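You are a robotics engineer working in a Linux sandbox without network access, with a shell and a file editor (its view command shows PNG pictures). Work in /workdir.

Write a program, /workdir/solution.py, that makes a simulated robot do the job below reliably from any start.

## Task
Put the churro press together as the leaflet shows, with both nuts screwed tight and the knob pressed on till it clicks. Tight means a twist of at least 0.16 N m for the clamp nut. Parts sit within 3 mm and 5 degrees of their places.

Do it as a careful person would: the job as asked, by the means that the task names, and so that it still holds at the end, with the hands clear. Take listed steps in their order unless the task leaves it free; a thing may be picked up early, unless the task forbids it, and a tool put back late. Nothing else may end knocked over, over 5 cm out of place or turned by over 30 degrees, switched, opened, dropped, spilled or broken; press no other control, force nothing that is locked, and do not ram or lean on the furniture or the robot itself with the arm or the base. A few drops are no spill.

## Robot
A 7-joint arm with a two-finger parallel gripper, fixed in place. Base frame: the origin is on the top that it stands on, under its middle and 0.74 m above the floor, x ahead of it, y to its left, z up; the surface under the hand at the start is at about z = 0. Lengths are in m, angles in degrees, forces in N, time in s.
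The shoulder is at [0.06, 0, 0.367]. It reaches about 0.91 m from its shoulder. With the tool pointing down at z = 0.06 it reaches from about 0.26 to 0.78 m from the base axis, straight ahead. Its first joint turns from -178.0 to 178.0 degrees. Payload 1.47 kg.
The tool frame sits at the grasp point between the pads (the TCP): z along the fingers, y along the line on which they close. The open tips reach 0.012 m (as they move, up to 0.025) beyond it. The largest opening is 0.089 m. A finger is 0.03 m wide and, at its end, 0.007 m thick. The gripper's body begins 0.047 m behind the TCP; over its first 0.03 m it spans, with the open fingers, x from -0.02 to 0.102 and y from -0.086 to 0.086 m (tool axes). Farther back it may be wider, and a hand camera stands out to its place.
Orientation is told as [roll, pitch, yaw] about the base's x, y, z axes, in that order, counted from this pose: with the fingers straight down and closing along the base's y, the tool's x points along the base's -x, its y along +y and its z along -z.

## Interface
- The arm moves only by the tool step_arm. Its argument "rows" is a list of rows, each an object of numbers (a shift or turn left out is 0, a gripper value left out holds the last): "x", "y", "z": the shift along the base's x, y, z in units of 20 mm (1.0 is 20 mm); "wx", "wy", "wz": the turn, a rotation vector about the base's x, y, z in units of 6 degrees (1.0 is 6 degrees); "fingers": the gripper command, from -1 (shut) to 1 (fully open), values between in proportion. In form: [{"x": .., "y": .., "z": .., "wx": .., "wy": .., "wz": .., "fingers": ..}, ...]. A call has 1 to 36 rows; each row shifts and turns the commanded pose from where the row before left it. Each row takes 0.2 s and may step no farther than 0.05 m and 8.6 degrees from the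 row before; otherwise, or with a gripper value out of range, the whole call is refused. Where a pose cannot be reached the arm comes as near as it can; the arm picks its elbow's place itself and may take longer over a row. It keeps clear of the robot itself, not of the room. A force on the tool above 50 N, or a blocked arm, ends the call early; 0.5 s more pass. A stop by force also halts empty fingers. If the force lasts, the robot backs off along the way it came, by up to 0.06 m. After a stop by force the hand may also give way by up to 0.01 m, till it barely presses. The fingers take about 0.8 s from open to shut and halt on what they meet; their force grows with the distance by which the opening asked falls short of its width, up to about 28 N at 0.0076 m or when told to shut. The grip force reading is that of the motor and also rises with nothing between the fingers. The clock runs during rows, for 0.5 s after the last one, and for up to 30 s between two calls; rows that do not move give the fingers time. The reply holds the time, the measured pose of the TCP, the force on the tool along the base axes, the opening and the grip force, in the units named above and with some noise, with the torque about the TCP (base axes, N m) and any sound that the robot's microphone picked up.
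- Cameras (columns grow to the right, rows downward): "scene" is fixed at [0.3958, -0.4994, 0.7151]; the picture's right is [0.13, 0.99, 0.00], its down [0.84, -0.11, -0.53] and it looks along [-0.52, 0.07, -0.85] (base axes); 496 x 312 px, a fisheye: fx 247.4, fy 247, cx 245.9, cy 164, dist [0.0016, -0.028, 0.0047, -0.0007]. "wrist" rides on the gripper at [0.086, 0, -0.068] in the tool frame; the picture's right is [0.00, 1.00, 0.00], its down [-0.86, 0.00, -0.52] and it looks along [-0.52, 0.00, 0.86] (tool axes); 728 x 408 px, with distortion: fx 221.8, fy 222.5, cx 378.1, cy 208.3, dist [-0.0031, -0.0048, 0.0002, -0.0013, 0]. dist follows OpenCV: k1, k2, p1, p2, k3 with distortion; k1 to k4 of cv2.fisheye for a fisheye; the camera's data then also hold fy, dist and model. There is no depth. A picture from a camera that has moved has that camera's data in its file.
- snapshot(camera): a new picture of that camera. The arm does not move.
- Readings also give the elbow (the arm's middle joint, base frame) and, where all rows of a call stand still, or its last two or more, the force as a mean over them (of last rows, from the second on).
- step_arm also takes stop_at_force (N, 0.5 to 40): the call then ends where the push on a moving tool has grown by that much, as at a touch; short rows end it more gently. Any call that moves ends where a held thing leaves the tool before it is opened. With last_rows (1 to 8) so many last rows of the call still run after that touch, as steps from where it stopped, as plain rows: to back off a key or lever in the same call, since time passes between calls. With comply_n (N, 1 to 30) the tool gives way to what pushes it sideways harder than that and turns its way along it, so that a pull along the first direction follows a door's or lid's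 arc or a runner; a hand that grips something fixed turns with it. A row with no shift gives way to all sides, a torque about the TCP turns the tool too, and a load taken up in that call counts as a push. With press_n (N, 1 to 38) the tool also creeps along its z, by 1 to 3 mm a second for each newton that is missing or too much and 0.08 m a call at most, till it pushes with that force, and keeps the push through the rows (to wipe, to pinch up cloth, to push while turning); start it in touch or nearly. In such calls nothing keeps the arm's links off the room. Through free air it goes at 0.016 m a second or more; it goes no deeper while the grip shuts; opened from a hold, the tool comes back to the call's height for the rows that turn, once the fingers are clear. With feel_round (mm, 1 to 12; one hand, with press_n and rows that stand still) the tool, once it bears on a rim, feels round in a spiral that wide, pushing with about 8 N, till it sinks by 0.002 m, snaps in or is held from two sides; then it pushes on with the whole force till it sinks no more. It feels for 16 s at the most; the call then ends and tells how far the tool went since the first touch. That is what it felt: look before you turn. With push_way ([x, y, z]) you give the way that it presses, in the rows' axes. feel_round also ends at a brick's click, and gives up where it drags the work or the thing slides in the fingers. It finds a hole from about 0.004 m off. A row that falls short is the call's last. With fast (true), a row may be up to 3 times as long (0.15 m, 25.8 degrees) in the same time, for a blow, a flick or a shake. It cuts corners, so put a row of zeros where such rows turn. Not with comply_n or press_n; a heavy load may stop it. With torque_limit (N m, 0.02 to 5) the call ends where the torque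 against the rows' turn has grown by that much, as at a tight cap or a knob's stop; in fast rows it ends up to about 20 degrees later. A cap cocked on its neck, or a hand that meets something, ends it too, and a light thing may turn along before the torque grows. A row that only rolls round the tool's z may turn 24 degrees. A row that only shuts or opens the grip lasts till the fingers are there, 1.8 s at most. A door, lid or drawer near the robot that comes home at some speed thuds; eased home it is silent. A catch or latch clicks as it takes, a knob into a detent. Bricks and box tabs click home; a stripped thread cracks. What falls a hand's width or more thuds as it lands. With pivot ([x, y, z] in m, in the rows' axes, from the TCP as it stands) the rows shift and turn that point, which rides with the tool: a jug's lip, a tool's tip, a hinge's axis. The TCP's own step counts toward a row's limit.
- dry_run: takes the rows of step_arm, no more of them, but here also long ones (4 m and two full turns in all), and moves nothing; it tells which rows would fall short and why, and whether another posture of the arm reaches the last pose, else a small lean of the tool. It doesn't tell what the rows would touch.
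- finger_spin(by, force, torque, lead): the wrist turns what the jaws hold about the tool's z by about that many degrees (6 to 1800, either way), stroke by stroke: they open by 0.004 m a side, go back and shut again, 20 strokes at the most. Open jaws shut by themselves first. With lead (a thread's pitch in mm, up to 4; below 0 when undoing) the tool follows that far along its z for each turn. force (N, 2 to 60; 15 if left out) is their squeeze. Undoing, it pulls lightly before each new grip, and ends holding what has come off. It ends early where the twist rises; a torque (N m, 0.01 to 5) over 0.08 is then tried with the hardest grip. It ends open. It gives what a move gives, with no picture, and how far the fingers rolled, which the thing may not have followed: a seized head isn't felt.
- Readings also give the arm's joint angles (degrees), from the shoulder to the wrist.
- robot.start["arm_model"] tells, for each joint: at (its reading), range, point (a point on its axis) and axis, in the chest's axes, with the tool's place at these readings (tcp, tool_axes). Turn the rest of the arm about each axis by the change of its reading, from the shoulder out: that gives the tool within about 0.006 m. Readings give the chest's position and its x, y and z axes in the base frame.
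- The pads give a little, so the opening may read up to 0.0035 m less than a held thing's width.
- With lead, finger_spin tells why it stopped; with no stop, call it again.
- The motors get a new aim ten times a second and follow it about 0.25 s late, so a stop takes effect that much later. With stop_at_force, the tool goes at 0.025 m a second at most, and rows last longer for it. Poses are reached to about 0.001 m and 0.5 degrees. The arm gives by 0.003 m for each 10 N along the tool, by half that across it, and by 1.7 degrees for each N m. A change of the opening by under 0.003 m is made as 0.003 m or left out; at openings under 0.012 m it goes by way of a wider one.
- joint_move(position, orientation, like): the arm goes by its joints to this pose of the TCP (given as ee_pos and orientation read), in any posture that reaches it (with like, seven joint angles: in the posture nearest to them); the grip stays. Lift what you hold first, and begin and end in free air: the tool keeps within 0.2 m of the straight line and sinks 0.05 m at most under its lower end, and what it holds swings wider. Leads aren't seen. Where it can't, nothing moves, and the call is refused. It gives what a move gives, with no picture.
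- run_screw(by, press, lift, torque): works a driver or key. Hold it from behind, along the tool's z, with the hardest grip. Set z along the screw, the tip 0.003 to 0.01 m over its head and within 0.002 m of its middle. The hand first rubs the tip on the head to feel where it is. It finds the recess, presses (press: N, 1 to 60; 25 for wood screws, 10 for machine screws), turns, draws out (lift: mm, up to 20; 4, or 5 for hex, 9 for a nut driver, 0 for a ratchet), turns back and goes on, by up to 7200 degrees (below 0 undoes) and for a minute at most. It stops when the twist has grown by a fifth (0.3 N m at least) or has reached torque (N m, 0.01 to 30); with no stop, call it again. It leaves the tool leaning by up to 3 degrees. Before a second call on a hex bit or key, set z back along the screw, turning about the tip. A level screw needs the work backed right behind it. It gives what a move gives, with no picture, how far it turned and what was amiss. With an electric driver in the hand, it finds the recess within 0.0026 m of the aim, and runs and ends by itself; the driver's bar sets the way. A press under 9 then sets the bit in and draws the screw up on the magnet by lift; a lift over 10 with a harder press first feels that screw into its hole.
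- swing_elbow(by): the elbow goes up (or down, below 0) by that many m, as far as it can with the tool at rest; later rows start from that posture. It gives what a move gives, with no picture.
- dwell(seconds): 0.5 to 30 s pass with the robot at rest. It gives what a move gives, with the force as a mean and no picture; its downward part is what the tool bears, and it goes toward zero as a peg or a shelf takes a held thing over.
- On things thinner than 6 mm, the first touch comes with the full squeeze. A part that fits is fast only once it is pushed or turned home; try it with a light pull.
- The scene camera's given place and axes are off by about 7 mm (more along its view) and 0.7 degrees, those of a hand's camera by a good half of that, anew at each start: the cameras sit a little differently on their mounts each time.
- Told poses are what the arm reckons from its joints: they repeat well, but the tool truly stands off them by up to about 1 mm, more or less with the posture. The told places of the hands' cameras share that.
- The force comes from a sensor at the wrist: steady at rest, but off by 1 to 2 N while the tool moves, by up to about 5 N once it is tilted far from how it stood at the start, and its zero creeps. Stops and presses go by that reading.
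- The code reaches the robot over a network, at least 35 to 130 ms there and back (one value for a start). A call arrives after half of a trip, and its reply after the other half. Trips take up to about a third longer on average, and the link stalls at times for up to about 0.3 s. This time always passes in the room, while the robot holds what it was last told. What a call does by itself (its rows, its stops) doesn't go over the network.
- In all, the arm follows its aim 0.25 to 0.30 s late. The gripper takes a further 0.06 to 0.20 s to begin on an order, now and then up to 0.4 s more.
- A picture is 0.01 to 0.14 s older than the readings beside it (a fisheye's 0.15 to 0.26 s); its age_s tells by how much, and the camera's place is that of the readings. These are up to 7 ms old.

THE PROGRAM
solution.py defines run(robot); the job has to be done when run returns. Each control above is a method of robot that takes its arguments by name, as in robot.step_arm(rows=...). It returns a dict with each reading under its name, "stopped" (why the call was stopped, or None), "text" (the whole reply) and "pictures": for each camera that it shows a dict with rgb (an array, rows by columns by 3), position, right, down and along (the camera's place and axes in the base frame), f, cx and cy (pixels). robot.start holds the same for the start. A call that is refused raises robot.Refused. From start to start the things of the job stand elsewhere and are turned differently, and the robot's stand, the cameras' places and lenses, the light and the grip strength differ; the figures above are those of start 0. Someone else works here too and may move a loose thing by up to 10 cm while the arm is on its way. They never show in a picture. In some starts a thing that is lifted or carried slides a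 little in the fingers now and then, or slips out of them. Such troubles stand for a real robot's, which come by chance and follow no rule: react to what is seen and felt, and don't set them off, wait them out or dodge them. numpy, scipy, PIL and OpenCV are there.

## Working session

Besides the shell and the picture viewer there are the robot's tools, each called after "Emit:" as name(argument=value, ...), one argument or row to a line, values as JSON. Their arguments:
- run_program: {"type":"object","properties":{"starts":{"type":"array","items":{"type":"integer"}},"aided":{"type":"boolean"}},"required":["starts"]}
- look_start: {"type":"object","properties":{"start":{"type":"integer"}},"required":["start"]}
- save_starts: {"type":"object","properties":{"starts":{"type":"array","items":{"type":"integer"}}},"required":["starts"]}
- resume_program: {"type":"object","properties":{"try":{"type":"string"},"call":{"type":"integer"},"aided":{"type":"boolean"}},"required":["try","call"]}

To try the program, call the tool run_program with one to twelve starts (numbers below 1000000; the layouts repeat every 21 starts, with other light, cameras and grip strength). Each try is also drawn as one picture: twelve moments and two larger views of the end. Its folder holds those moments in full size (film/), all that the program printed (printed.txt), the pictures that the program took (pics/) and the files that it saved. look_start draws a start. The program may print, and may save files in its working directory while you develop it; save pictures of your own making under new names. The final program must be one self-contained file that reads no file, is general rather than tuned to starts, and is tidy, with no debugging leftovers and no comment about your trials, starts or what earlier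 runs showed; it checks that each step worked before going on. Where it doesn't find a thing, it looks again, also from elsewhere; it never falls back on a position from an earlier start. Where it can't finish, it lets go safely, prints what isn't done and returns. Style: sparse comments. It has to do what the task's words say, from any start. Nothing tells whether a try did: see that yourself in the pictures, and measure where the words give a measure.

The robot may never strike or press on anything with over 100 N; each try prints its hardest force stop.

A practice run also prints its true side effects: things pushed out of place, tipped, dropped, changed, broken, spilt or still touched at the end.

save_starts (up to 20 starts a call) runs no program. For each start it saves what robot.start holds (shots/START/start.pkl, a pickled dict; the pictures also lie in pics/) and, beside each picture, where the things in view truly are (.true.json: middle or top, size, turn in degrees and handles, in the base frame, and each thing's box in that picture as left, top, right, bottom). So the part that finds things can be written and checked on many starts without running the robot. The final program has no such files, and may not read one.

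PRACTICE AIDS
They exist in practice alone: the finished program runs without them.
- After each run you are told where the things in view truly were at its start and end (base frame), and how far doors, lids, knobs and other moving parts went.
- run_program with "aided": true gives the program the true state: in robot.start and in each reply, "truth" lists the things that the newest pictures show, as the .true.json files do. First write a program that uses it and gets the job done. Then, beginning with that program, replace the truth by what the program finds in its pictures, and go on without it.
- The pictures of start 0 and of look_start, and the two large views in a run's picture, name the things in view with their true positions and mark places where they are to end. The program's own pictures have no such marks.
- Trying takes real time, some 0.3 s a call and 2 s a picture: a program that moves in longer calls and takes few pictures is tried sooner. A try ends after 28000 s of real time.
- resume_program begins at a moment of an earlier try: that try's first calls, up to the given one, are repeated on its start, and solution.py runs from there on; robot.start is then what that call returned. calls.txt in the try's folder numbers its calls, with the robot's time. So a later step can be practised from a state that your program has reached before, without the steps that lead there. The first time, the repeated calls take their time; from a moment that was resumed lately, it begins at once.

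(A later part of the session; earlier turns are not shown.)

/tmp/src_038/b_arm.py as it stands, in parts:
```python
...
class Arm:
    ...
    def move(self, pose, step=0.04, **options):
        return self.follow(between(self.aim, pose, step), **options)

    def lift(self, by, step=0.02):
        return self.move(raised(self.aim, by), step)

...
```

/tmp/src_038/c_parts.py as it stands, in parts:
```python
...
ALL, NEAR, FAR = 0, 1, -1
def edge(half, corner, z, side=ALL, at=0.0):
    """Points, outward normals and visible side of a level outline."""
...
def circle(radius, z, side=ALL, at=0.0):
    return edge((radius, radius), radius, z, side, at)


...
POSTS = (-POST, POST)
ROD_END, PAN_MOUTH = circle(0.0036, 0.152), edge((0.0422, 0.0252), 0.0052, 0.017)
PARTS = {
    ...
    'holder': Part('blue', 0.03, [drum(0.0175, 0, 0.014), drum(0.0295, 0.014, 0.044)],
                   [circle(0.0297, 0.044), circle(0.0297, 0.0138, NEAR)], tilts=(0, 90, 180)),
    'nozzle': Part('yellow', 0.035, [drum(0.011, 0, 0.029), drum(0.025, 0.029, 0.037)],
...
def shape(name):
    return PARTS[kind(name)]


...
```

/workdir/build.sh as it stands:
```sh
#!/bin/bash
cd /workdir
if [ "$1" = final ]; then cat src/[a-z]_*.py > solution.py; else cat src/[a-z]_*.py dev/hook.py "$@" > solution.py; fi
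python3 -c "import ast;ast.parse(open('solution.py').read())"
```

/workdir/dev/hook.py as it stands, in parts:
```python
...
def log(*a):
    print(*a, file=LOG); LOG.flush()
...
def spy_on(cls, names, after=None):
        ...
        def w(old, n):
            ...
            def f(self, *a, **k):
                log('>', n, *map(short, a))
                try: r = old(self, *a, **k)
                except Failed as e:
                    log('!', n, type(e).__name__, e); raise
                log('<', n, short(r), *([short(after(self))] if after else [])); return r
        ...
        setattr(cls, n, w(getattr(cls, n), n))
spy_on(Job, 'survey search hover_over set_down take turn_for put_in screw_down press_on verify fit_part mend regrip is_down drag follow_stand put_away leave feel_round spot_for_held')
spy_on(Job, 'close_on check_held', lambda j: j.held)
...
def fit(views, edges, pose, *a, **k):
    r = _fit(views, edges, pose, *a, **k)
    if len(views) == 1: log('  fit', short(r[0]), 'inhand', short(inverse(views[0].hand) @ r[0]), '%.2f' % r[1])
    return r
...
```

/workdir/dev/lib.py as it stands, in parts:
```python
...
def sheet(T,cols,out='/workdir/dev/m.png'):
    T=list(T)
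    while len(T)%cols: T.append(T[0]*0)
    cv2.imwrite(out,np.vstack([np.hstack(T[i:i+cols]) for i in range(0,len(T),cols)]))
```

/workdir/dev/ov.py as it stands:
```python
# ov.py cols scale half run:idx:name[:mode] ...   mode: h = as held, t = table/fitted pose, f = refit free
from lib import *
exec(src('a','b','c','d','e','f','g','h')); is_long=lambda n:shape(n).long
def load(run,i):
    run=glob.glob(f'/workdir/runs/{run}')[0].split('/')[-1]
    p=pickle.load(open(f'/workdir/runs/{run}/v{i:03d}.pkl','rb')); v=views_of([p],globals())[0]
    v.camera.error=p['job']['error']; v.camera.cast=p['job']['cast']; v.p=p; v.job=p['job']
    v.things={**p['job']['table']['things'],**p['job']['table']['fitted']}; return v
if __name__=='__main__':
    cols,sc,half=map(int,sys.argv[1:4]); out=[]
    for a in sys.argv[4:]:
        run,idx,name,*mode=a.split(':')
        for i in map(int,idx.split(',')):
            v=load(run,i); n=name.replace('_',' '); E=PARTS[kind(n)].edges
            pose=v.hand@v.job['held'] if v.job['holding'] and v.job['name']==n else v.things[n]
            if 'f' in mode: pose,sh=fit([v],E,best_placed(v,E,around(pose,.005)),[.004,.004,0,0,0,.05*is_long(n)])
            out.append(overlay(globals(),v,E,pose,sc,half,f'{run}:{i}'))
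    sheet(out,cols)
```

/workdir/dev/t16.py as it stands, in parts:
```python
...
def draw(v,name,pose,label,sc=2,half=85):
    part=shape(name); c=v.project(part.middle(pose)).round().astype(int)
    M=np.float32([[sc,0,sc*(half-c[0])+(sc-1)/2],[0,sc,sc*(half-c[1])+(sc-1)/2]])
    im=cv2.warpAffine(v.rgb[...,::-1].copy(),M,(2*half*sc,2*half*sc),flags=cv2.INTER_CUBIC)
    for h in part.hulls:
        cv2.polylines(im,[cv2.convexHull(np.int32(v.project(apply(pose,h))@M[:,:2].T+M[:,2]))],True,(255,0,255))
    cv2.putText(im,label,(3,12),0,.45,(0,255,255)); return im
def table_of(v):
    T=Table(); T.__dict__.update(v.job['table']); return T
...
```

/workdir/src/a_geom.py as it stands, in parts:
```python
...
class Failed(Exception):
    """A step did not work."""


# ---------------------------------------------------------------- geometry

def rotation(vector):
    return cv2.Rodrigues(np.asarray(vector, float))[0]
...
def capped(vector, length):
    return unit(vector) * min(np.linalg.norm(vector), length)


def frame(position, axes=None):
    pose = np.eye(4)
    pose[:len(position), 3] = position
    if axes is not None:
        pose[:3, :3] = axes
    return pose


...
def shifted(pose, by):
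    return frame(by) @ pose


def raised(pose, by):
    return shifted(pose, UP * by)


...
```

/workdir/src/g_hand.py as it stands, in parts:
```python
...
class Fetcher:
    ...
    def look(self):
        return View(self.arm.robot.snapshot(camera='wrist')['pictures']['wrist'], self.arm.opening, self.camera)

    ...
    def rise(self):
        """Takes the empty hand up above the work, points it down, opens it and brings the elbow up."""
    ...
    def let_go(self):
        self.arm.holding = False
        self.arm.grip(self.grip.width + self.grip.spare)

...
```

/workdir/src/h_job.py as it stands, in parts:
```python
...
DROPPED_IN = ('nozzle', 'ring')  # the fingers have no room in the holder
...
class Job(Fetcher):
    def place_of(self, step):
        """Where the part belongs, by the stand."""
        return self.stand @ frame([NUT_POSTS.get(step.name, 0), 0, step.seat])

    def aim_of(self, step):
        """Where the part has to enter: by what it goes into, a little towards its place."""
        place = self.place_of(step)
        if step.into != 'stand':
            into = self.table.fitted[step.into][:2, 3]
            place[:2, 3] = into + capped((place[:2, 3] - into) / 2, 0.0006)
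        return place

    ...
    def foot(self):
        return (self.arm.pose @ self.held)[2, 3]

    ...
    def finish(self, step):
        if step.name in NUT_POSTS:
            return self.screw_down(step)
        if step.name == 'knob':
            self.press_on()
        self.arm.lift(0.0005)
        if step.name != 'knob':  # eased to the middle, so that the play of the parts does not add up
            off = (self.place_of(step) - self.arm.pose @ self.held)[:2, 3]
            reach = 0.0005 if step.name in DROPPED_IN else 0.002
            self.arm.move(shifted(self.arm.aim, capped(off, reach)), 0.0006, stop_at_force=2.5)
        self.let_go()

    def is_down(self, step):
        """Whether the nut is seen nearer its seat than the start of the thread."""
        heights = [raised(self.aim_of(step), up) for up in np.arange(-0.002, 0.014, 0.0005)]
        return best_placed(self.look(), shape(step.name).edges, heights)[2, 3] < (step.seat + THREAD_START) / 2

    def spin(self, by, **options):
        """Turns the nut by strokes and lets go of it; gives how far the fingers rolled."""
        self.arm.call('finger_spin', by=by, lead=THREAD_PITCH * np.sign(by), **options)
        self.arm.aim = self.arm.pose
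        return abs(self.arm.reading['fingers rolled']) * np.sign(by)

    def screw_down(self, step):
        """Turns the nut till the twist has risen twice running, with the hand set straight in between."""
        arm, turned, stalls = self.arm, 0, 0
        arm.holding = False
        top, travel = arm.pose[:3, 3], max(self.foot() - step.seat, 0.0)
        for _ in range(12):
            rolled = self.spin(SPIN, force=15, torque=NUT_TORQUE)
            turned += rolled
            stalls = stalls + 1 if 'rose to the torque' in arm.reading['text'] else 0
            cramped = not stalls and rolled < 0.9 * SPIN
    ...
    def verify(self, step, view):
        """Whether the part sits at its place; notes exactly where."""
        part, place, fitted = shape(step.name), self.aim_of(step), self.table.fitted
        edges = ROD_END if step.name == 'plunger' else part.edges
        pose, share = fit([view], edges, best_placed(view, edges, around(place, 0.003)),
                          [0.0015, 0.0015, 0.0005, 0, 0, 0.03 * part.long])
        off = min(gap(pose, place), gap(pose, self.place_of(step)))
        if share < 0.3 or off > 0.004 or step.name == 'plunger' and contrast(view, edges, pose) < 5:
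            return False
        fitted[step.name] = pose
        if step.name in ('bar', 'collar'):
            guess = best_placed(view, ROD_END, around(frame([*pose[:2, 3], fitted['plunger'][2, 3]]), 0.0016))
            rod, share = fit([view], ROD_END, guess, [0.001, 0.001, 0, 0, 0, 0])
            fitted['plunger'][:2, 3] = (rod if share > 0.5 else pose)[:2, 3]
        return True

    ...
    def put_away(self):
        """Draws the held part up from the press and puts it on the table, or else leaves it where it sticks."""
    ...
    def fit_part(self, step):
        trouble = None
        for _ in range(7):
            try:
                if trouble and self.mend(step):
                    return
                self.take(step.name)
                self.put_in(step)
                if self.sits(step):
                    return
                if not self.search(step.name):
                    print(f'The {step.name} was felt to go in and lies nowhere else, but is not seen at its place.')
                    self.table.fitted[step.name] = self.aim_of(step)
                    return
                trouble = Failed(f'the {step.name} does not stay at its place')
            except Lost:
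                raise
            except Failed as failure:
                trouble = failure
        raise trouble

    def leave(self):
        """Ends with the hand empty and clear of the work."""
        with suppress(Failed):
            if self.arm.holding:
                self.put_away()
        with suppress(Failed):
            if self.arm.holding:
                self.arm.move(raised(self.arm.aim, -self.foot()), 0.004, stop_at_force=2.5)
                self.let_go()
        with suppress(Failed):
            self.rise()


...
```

```bash
cd /workdir/dev && cat t16.py | head -60; cat vm.py; cat resume.py; cat t_touch.py
```

```text
from ov import *
import time
def draw(v,name,pose,label,sc=2,half=85):
    part=shape(name); c=v.project(part.middle(pose)).round().astype(int)
    M=np.float32([[sc,0,sc*(half-c[0])+(sc-1)/2],[0,sc,sc*(half-c[1])+(sc-1)/2]])
    im=cv2.warpAffine(v.rgb[...,::-1].copy(),M,(2*half*sc,2*half*sc),flags=cv2.INTER_CUBIC)
    for h in part.hulls:
        cv2.polylines(im,[cv2.convexHull(np.int32(v.project(apply(pose,h))@M[:,:2].T+M[:,2]))],True,(255,0,255))
    cv2.putText(im,label,(3,12),0,.45,(0,255,255)); return im
def table_of(v):
    T=Table(); T.__dict__.update(v.job['table']); return T
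if __name__=='__main__':
  out=[]
  for run,idx,name,at in [('023_start26',(44,45),'barrel',None),('023_start26',(50,51),'plunger',None),('023_start26',(50,51),'knob','barrel'),('023_start22',(56,57),'plunger',None),('023_start26',(65,66,67,68),'plunger',None),('023_start26',(65,66,67,68),'barrel',None),('023_start26',(65,66,67,68),'knob','barrel'),
     ('023_start22',(10,11),'nozzle',None),('023_start22',(13,14),'holder',None),('023_start22',(21,22),'knob',None),('023_start22',(52,53),'plunger',None),('023_start22',(58,59),'collar',None),('023_start22',(61,62),'first nut',None),('023_start26',(40,41),'barrel',None)]:
    V=[load(run,i) for i in idx]; T=table_of(V[-1]); m=shape(at or name).middle(T.things[at or name]); t=time.time()
    area=T.map(V,m,0.08+shape(name).height); s,p=area.study(name,near(frame(m),0.08))
    print(run,idx,name,'%.2f'%s,shape(name).middle(p),np.degrees([yaw_of(p),tilt_of(p)]).round(),'%.1fs'%(time.time()-t))
    out.append(draw(V[-1] if len(V)<3 else V[2],name,p,name))
  sheet(out,5)
import sys,pickle,cv2,numpy as np,glob
# vm.py out cols scale crop(0/1) run:idx,idx ...
out,cols,sc,crop=sys.argv[1],int(sys.argv[2]),float(sys.argv[3]),int(sys.argv[4]); T=[]
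for a in sys.argv[5:]:
    run,idx=a.split(':')
    for i in idx.split(','):
        im=pickle.load(open(f'/workdir/runs/{run}/v{int(i):03d}.pkl','rb'))['rgb'][...,::-1]
        if crop: im=im[60:408,190:550]
        im=cv2.resize(im,None,fx=sc,fy=sc,interpolation=cv2.INTER_CUBIC if sc>1 else cv2.INTER_AREA)
        cv2.putText(im,run+':'+i,(3,12),0,.45,(0,255,255)); T.append(im)
while len(T)%cols: T.append(T[0]*0)
cv2.imwrite(out,np.vstack([np.hstack(T[i:i+cols]) for i in range(0,len(T),cols)]))
def restored(robot, run, idx):
    p = pickle.load(open(f'/workdir/runs/{run}/v{idx:03d}.pkl', 'rb')); s = p['job']; spy = Spy(robot)
    spy.start = spy.last = dict(p['state'], pictures={'wrist': p}); j = Job(spy)
    j.camera.error, j.camera.cast = s['error'], s['cast']; j.table.__dict__.update(s['table'])
    if 'seat' in s: j.camera.seat = s['seat']
    j.name, j.held, j.arm.holding = s['name'], s['held'], s['holding']
    if j.name: j.grip = Grip(*s['grip']) if s.get('grip') else [g for g in grips(j.name) if g.fits][0]
    j.arm.rest(); j.arm.aim = j.arm.pose
    if j.arm.holding: j.held_view = j.look()
    return j
def guarded(f):
    def run(robot):
        try: f(robot)
        except Exception:
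            log(traceback.format_exc()); print(traceback.format_exc().split('\n')[-2])
    return run
@guarded
def run(robot):
    j = restored(robot, '029_start34', 48); arm = j.arm
    s = Spy(robot)
    arm.move(arm.aim @ frame([0, 0, 0.038]), 0.004, still=2)
    for k in range(7):
        arm.move(arm.aim @ frame([0, 0, 0.0012]), 0.004, still=3)
    j.look()
    robot.snapshot(camera='scene')
```

```bash
cd /workdir/dev && cat ov.py | head -40; cat > t35.py <<'E'
from t16 import *
import glob,re,os
rim=circle(0.0297,0.044)
res={}
out=[]
for d in sorted(glob.glob('/workdir/runs/03[1289]_*')):
    run=os.path.basename(d); L=open(d+'/log.txt').read()
    idx={}
    for n in ('holder','nozzle','ring','barrel'):
        m=re.findall(r'> verify %s v(\d+)'%n,L)
        if m: idx[n]=int(m[-1])
    if 'barrel' not in idx: continue
    idx['inhand']=idx['barrel']-1
    line=run
    for n in ('holder','nozzle','ring','inhand','barrel'):
        v=load(run,idx[n]); T=table_of(v); p=pickle.load(open(d+'/v%03d.pkl'%idx[n],'rb'))
        tr=[t for t in p['truth'] or [] if t['name']=='nozzle holder']
        before=T.fitted.get('holder', T.things['stand']@frame([0,0,0.073]))
        pose,share=fit([v],rim,before,[0.0015,0.0015,0,0,0,0])
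        if tr:
            e=1e3*(pose[:2,3]-tr[0]['centre'][:2])
            if n=='holder': e0=e
            res.setdefault(n,[]).append([*e,*(e-e0),share])
            line+=' | %s %5.1f %5.1f %.2f'%(n[:3],*e,share)
        if n=='inhand' and len(out)<10: out.append(draw(v,'holder',pose,run,sc=2,half=60))
    print(line)
for n,r in res.items(): print(n,np.sqrt((np.array(r)**2).mean(0)).round(2))
sheet(out,5)
E
python3 t35.py
```

```text
# ov.py cols scale half run:idx:name[:mode] ...   mode: h = as held, t = table/fitted pose, f = refit free
from lib import *
exec(src('a','b','c','d','e','f','g','h')); is_long=lambda n:shape(n).long
def load(run,i):
    run=glob.glob(f'/workdir/runs/{run}')[0].split('/')[-1]
    p=pickle.load(open(f'/workdir/runs/{run}/v{i:03d}.pkl','rb')); v=views_of([p],globals())[0]
    v.camera.error=p['job']['error']; v.camera.cast=p['job']['cast']; v.p=p; v.job=p['job']
    v.things={**p['job']['table']['things'],**p['job']['table']['fitted']}; return v
if __name__=='__main__':
    cols,sc,half=map(int,sys.argv[1:4]); out=[]
    for a in sys.argv[4:]:
        run,idx,name,*mode=a.split(':')
        for i in map(int,idx.split(',')):
            v=load(run,i); n=name.replace('_',' '); E=PARTS[kind(n)].edges
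            pose=v.hand@v.job['held'] if v.job['holding'] and v.job['name']==n else v.things[n]
            if 'f' in mode: pose,sh=fit([v],E,best_placed(v,E,around(pose,.005)),[.004,.004,0,0,0,.05*is_long(n)])
            out.append(overlay(globals(),v,E,pose,sc,half,f'{run}:{i}'))
    sheet(out,cols)
031_start34 | hol   0.0   0.3 0.93 | noz   0.2   0.3 0.98 | rin   0.3   0.3 0.95 | inh  -0.4  -0.1 0.54 | bar  -0.5   0.2 0.66
031_start36 | hol  -0.6  -1.1 0.96 | noz  -1.2  -0.2 0.96 | rin  -1.0  -0.6 0.93 | inh  -1.0  -0.9 0.55 | bar  -0.8  -0.8 0.68
031_start42 | hol  -1.2  -0.3 0.96 | noz  -1.4  -0.2 0.98 | rin  -1.2  -0.7 0.98 | inh  -1.4  -0.4 0.55 | bar  -1.4  -0.4 0.64
031_start43 | hol  -0.2  -0.2 0.96 | noz  -0.4  -0.6 0.96 | rin  -0.8  -0.4 0.95 | inh  -0.8  -0.2 0.61 | bar  -0.9  -0.1 0.62
031_start44 | hol   0.8  -1.0 0.91 | noz   0.4  -1.2 0.93 | rin   0.7  -1.5 0.91 | inh   0.5  -1.1 0.62 | bar   0.0  -0.8 0.73
031_start45 | hol  -0.3  -0.3 0.98 | noz  -0.3  -0.6 0.95 | rin  -1.1  -0.3 0.98 | inh  -1.0  -0.4 0.61 | bar  -1.1   0.0 0.61
031_start46 | hol  -1.1  -0.0 0.96 | noz  -0.8   0.3 0.96 | rin  -0.8   0.1 0.98 | inh  -1.2  -0.3 0.57 | bar  -1.3   0.1 0.68
031_start47 | hol  -1.0   0.9 1.00 | noz  -1.1   0.5 0.98 | rin  -1.3   0.6 1.00 | inh  -1.6   0.4 0.54 | bar  -1.7   1.0 0.70
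032_start49 | hol  -1.1  -0.8 0.93 | noz  -0.8  -1.0 0.95 | rin  -0.8  -0.8 0.96 | inh  -0.5  -0.9 0.62 | bar  -1.0  -1.2 0.57
032_start50 | hol  -0.8  -0.0 0.95 | noz  -0.8   0.2 0.95 | rin  -0.6  -0.2 0.98 | inh  -0.9   0.9 0.57 | bar  -0.5   0.7 0.61
032_start51 | hol  -0.3  -1.1 0.91 | noz  -0.9  -1.4 0.93 | rin  -1.2  -1.5 0.95 | inh  -1.2  -1.1 0.57 | bar  -1.2  -0.9 0.54
032_start52 | hol   0.3   0.3 0.95 | noz  -0.1  -0.6 0.98 | rin  -0.1  -0.7 0.98 | inh  -0.1  -0.5 0.57 | bar  -0.7  -0.2 0.66
032_start53 | hol  -1.5  -1.4 0.96 | noz  -1.4  -0.9 0.98 | rin  -1.5  -1.2 0.98 | inh  -1.4  -1.2 0.55 | bar  -2.1  -1.1 0.59
032_start54 | hol  -0.1  -0.3 0.95 | noz   0.4  -0.2 0.96 | rin   0.4  -0.4 0.91 | inh  -0.2  -0.7 0.39 | bar  -0.7  -0.3 0.61
032_start55 | hol   0.9  -0.6 0.95 | noz   0.0  -0.2 0.89 | rin   0.1  -0.4 0.95 | inh   0.8  -0.4 0.64 | bar   1.0  -0.1 0.71
032_start56 | hol   0.3  -0.7 0.98 | noz   0.3  -0.5 1.00 | rin  -0.7  -0.3 0.98 | inh   0.3  -0.3 0.59 | bar  -0.2   0.4 0.68
032_start57 | hol  -0.1  -0.1 0.79 | noz  -0.2  -0.2 0.84 | rin  -0.4  -0.1 0.80 | inh  -0.5   0.5 0.45 | bar  -0.9   0.9 0.50
032_start58 | hol   0.3   1.3 0.96 | noz   0.0   0.3 0.96 | rin   0.2   0.3 0.96 | inh   0.1   0.7 0.54 | bar   0.1   0.9 0.64
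032_start59 | hol   1.0  -0.3 0.95 | noz   0.9  -0.3 0.96 | rin   1.1  -0.3 0.95 | inh   0.7  -0.2 0.54 | bar   0.9   0.4 0.64
038_start100 | hol  -0.7  -0.2 0.88 | noz  -0.5  -0.3 0.84 | rin  -0.7  -0.1 0.86 | inh  -0.8   0.2 0.52 | bar  -1.1   0.1 0.52
038_start119 | hol   0.1  -0.1 0.95 | noz  -0.1  -0.3 0.93 | rin  -0.1  -0.0 0.93 | inh  -0.4   0.0 0.59 | bar  -0.3   0.2 0.62
038_start121 | hol   0.6  -0.1 0.98 | noz   0.3  -0.5 0.95 | rin   0.2  -0.3 0.95 | inh  -0.0   0.2 0.54 | bar  -0.1   0.3 0.62
038_start146 | hol   1.6  -0.4 0.79 | noz   1.0   0.1 0.77 | rin   1.0   0.2 0.82 | inh   0.5   0.3 0.59 | bar   0.5   0.4 0.61
038_start157 | hol  -1.4   1.1 0.34 | noz   1.3  -0.0 0.98 | rin   1.1  -0.2 0.98 | inh   0.9   0.1 0.62 | bar   1.4   0.0 0.59
038_start174 | hol   1.8  -0.1 0.75 | noz   0.8   0.5 0.95 | rin   1.0   0.5 0.95 | inh   0.6  -0.0 0.57 | bar   0.5  -0.4 0.66
038_start48 | hol   0.0  -0.1 0.96 | noz   0.7  -0.3 0.96 | rin   0.7  -0.1 0.98 | inh   0.4  -0.4 0.59 | bar   0.1  -0.8 0.61
038_start57 | hol  -0.4  -0.7 0.88 | noz  -0.3  -1.0 0.95 | rin  -0.5  -0.7 0.88 | inh  -0.0   0.5 0.46 | bar   0.2   0.5 0.57
039_start121 | hol   0.4  -0.3 0.95 | noz   0.6   0.3 0.96 | rin   0.6   0.1 0.95 | inh   0.6   0.1 0.59 | bar   0.6   0.1 0.57
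039_start124 | hol  -1.2   0.3 0.93 | noz  -1.7  -0.2 0.86 | rin  -1.7  -0.1 0.86 | inh  -1.1   0.6 0.50 | bar  -1.5   0.9 0.46
039_start157 | hol   0.9  -0.7 0.98 | noz   0.4  -0.8 0.98 | rin   0.2  -0.6 0.98 | inh   0.0  -0.7 0.61 | bar  -0.3   0.0 0.61
039_start200 | hol  -0.7   0.3 0.98 | noz  -0.2   0.4 0.96 | rin  -0.4   0.4 0.96 | inh  -1.0   0.4 0.59 | bar  -1.1   0.3 0.64
039_start201 | hol  -0.4   1.0 0.98 | noz  -0.7   0.8 0.96 | rin  -0.8   0.7 0.96 | inh  -0.6   0.7 0.57 | bar  -1.3   0.7 0.62
039_start202 | hol  -0.9  -0.6 0.96 | noz  -0.6  -0.5 0.95 | rin  -0.7  -0.4 0.88 | inh  -0.8   0.0 0.52 | bar  -1.5  -0.4 0.66
039_start38 | hol  -1.9  -0.0 0.93 | noz  -2.5   0.1 0.96 | rin  -2.5  -0.1 0.88 | inh  -1.9   0.4 0.50 | bar  -2.4  -0.1 0.66
039_start47 | hol  -0.5   0.3 0.98 | noz  -0.8   0.7 0.96 | rin  -0.2   0.7 0.98 | inh  -0.7   0.5 0.61 | bar  -1.3   0.8 0.52
holder [0.89 0.64 0.   0.   0.93]
nozzle [0.87 0.57 0.61 0.44 0.95]
ring [0.91 0.57 0.62 0.42 0.94]
inhand [0.85 0.56 0.61 0.47 0.56]
barrel [1.06 0.59 0.79 0.55 0.62]
```

```bash
cd /workdir && python3 - <<'E'
import re
p='src/h_job.py'; s=open(p).read()
s=s.replace('''        self.arm.lift(0.0005)
        if step.name != 'knob':  # eased to the middle, so that the play of the parts does not add up
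            off = (self.place_of(step) - self.arm.pose @ self.held)[:2, 3]
            reach = 0.0005 if step.name in DROPPED_IN else 0.002
            self.arm.move(shifted(self.arm.aim, capped(off, reach)), 0.0006, stop_at_force=2.5)
        self.let_go()
''','''        self.arm.lift(0.0005)
        if step.name != 'knob':
            off = (self.place_of(step) - self.arm.pose @ self.held)[:2, 3]
            self.ease(capped(off, 0.0005 if step.name in DROPPED_IN else 0.002))
        if step.name == 'barrel':
            self.centre_holder()
        self.let_go()

    def ease(self, shift):
        return self.arm.move(shifted(self.arm.aim, shift), 0.0006, stop_at_force=2.5)

    def follow_holder(self, view):
        """Notes where the holder has been pushed, with what lies in it."""
        fitted = self.table.fitted
        pose, share = fit([view], HOLDER_LIP, fitted['holder'], [0.0015, 0.0015, 0, 0, 0, 0])
        push = (pose - fitted['holder'])[:2, 3] * (share > 0.3)
        for name in fitted.keys() & {'holder', *DROPPED_IN}:
            fitted[name] = shifted(fitted[name], push)

    def centre_holder(self):
        """Pushes the holder with the barrel towards the stand's middle, so that the plays of the parts do not add up."""
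        for _ in range(4):
            self.follow_holder(self.look())
            offs = np.array([(self.stand - self.table.fitted[name])[:2, 3] for name in ('holder', *DROPPED_IN)])
            if np.linalg.norm(offs, axis=1).max() < 0.0017 or not self.ease(capped(offs.mean(axis=0), 0.0009)):
                break
''')
s=s.replace('''        part, place, fitted = shape(step.name), self.aim_of(step), self.table.fitted
        edges = ROD_END''','''        if step.into == 'holder':
            self.follow_holder(view)
        part, place, fitted = shape(step.name), self.aim_of(step), self.table.fitted
        edges = ROD_END''')
s=s.replace('"""Turns the nut by strokes and lets go of it; gives how far the fingers rolled."""','"""Turns the nut by strokes; gives how far the fingers rolled."""')
s=s.replace('''        with suppress(Failed):
            if self.arm.holding:
                self.put_away()
        with suppress(Failed):
            if self.arm.holding:
                self.arm.move(raised(self.arm.aim, -self.foot()), 0.004, stop_at_force=2.5)
                self.let_go()
        with suppress(Failed):
            self.rise()
''','''        with suppress(*TROUBLES):
            if self.arm.holding:
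                self.put_away()
        with suppress(*TROUBLES):
            if self.arm.holding:
                self.arm.move(raised(self.arm.aim, -self.foot()), 0.004, stop_at_force=2.5)
                self.let_go()
        with suppress(*TROUBLES):
            self.rise()
''')
s=s.replace('''            except Failed as failure:
                trouble = failure''','''            except TROUBLES as failure:
                trouble = failure''')
s=s.replace('''    except Failed as failure:
        print(f'Stopped''','''    except TROUBLES as failure:
        print(f'Stopped''')
open(p,'w').write(s)
p='src/a_geom.py'; s=open(p).read()
s=s.replace('''    """A step did not work."""

''','''    """A step did not work."""


TROUBLES = (Failed, ArithmeticError, AttributeError, LookupError, TypeError, ValueError, cv2.error)

''',1)
open(p,'w').write(s)
p='src/c_parts.py'; s=open(p).read()
s=s.replace("ROD_END, PAN_MOUTH = circle(0.0036, 0.152), edge((0.0422, 0.0252), 0.0052, 0.017)","ROD_END, PAN_MOUTH, HOLDER_LIP = circle(0.0036, 0.152), edge((0.0422, 0.0252), 0.0052, 0.017), circle(0.0297, 0.044)")
s=s.replace("[circle(0.0297, 0.044), circle(0.0297, 0.0138, NEAR)]","[HOLDER_LIP, circle(0.0297, 0.0138, NEAR)]")
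open(p,'w').write(s)
p='dev/hook.py'; s=open(p).read()
s=s.replace('''                except Failed as e:
                    log('!', n, type(e).__name__, e); raise''','''                except Exception as e:
                    log('!', n, type(e).__name__, e)
                    if not isinstance(e, Failed): log('BUG', traceback.format_exc()); print('BUG', repr(e))
                    raise''')
s=s.replace("leave feel_round spot_for_held')","leave feel_round spot_for_held centre_holder ease')")
open(p,'w').write(s)
E
./build.sh; grep -n "TROUBLES" src/*.py; python3 -c "
import numpy as np; print(issubclass(np.linalg.LinAlgError, ValueError))"
```

```text
src/a_geom.py:22:TROUBLES = (Failed, ArithmeticError, AttributeError, LookupError, TypeError, ValueError, cv2.error)
src/h_job.py:275:            except TROUBLES as failure:
src/h_job.py:281:        with suppress(*TROUBLES):
src/h_job.py:284:        with suppress(*TROUBLES):
src/h_job.py:288:        with suppress(*TROUBLES):
src/h_job.py:300:    except TROUBLES as failure:
True
```

```bash
cd /workdir && python3 - <<'E'
p='src/a_geom.py'; s=open(p).read()
s=s.replace('''

TROUBLES = (Failed, ArithmeticError, AttributeError, LookupError, TypeError, ValueError, cv2.error)

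''','''
''',1)
open(p,'w').write(s)
p='src/h_job.py'; s=open(p).read()
s=s.replace('''            except TROUBLES as failure:
                trouble''','''            except Failed as failure:
                trouble''').replace('suppress(*TROUBLES)','suppress(Exception)').replace('except TROUBLES as','except Exception as')
open(p,'w').write(s)
E
sed -n 12,26p src/a_geom.py; tail -42 src/h_job.py; ./build.sh
```

```text
UP = np.array([0.0, 0.0, 1.0])
DOWN = np.diag([1.0, -1.0, -1.0])  # fingers down, camera towards +x
SHOULDER = np.array([0.06, 0.0, 0.367])
FULL_OPEN = 0.089


class Failed(Exception):
    """A step did not work."""


# ---------------------------------------------------------------- geometry

def rotation(vector):
    return cv2.Rodrigues(np.asarray(vector, float))[0]

            try:
                if trouble and self.mend(step):
                    return
                self.take(step.name)
                self.put_in(step)
                if self.sits(step):
                    return
                if not self.search(step.name):
                    print(f'The {step.name} was felt to go in and lies nowhere else, but is not seen at its place.')
                    self.table.fitted[step.name] = self.aim_of(step)
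                    return
                trouble = Failed(f'the {step.name} does not stay at its place')
            except Lost:
                raise
            except Failed as failure:
                trouble = failure
        raise trouble

    def leave(self):
        """Ends with the hand empty and clear of the work."""
        with suppress(Exception):
            if self.arm.holding:
                self.put_away()
        with suppress(Exception):
            if self.arm.holding:
                self.arm.move(raised(self.arm.aim, -self.foot()), 0.004, stop_at_force=2.5)
                self.let_go()
        with suppress(Exception):
            self.rise()


def run(robot):
    job, steps = Job(robot), list(STEPS)
    try:
        job.get_bearings()
        while steps:
            job.fit_part(steps[0])
            del steps[0]
        print('The churro press is put together.')
    except Exception as failure:
        print(f'Stopped: {failure}. Not fitted: {", ".join(step.name for step in steps)}.')
    job.leave()
```

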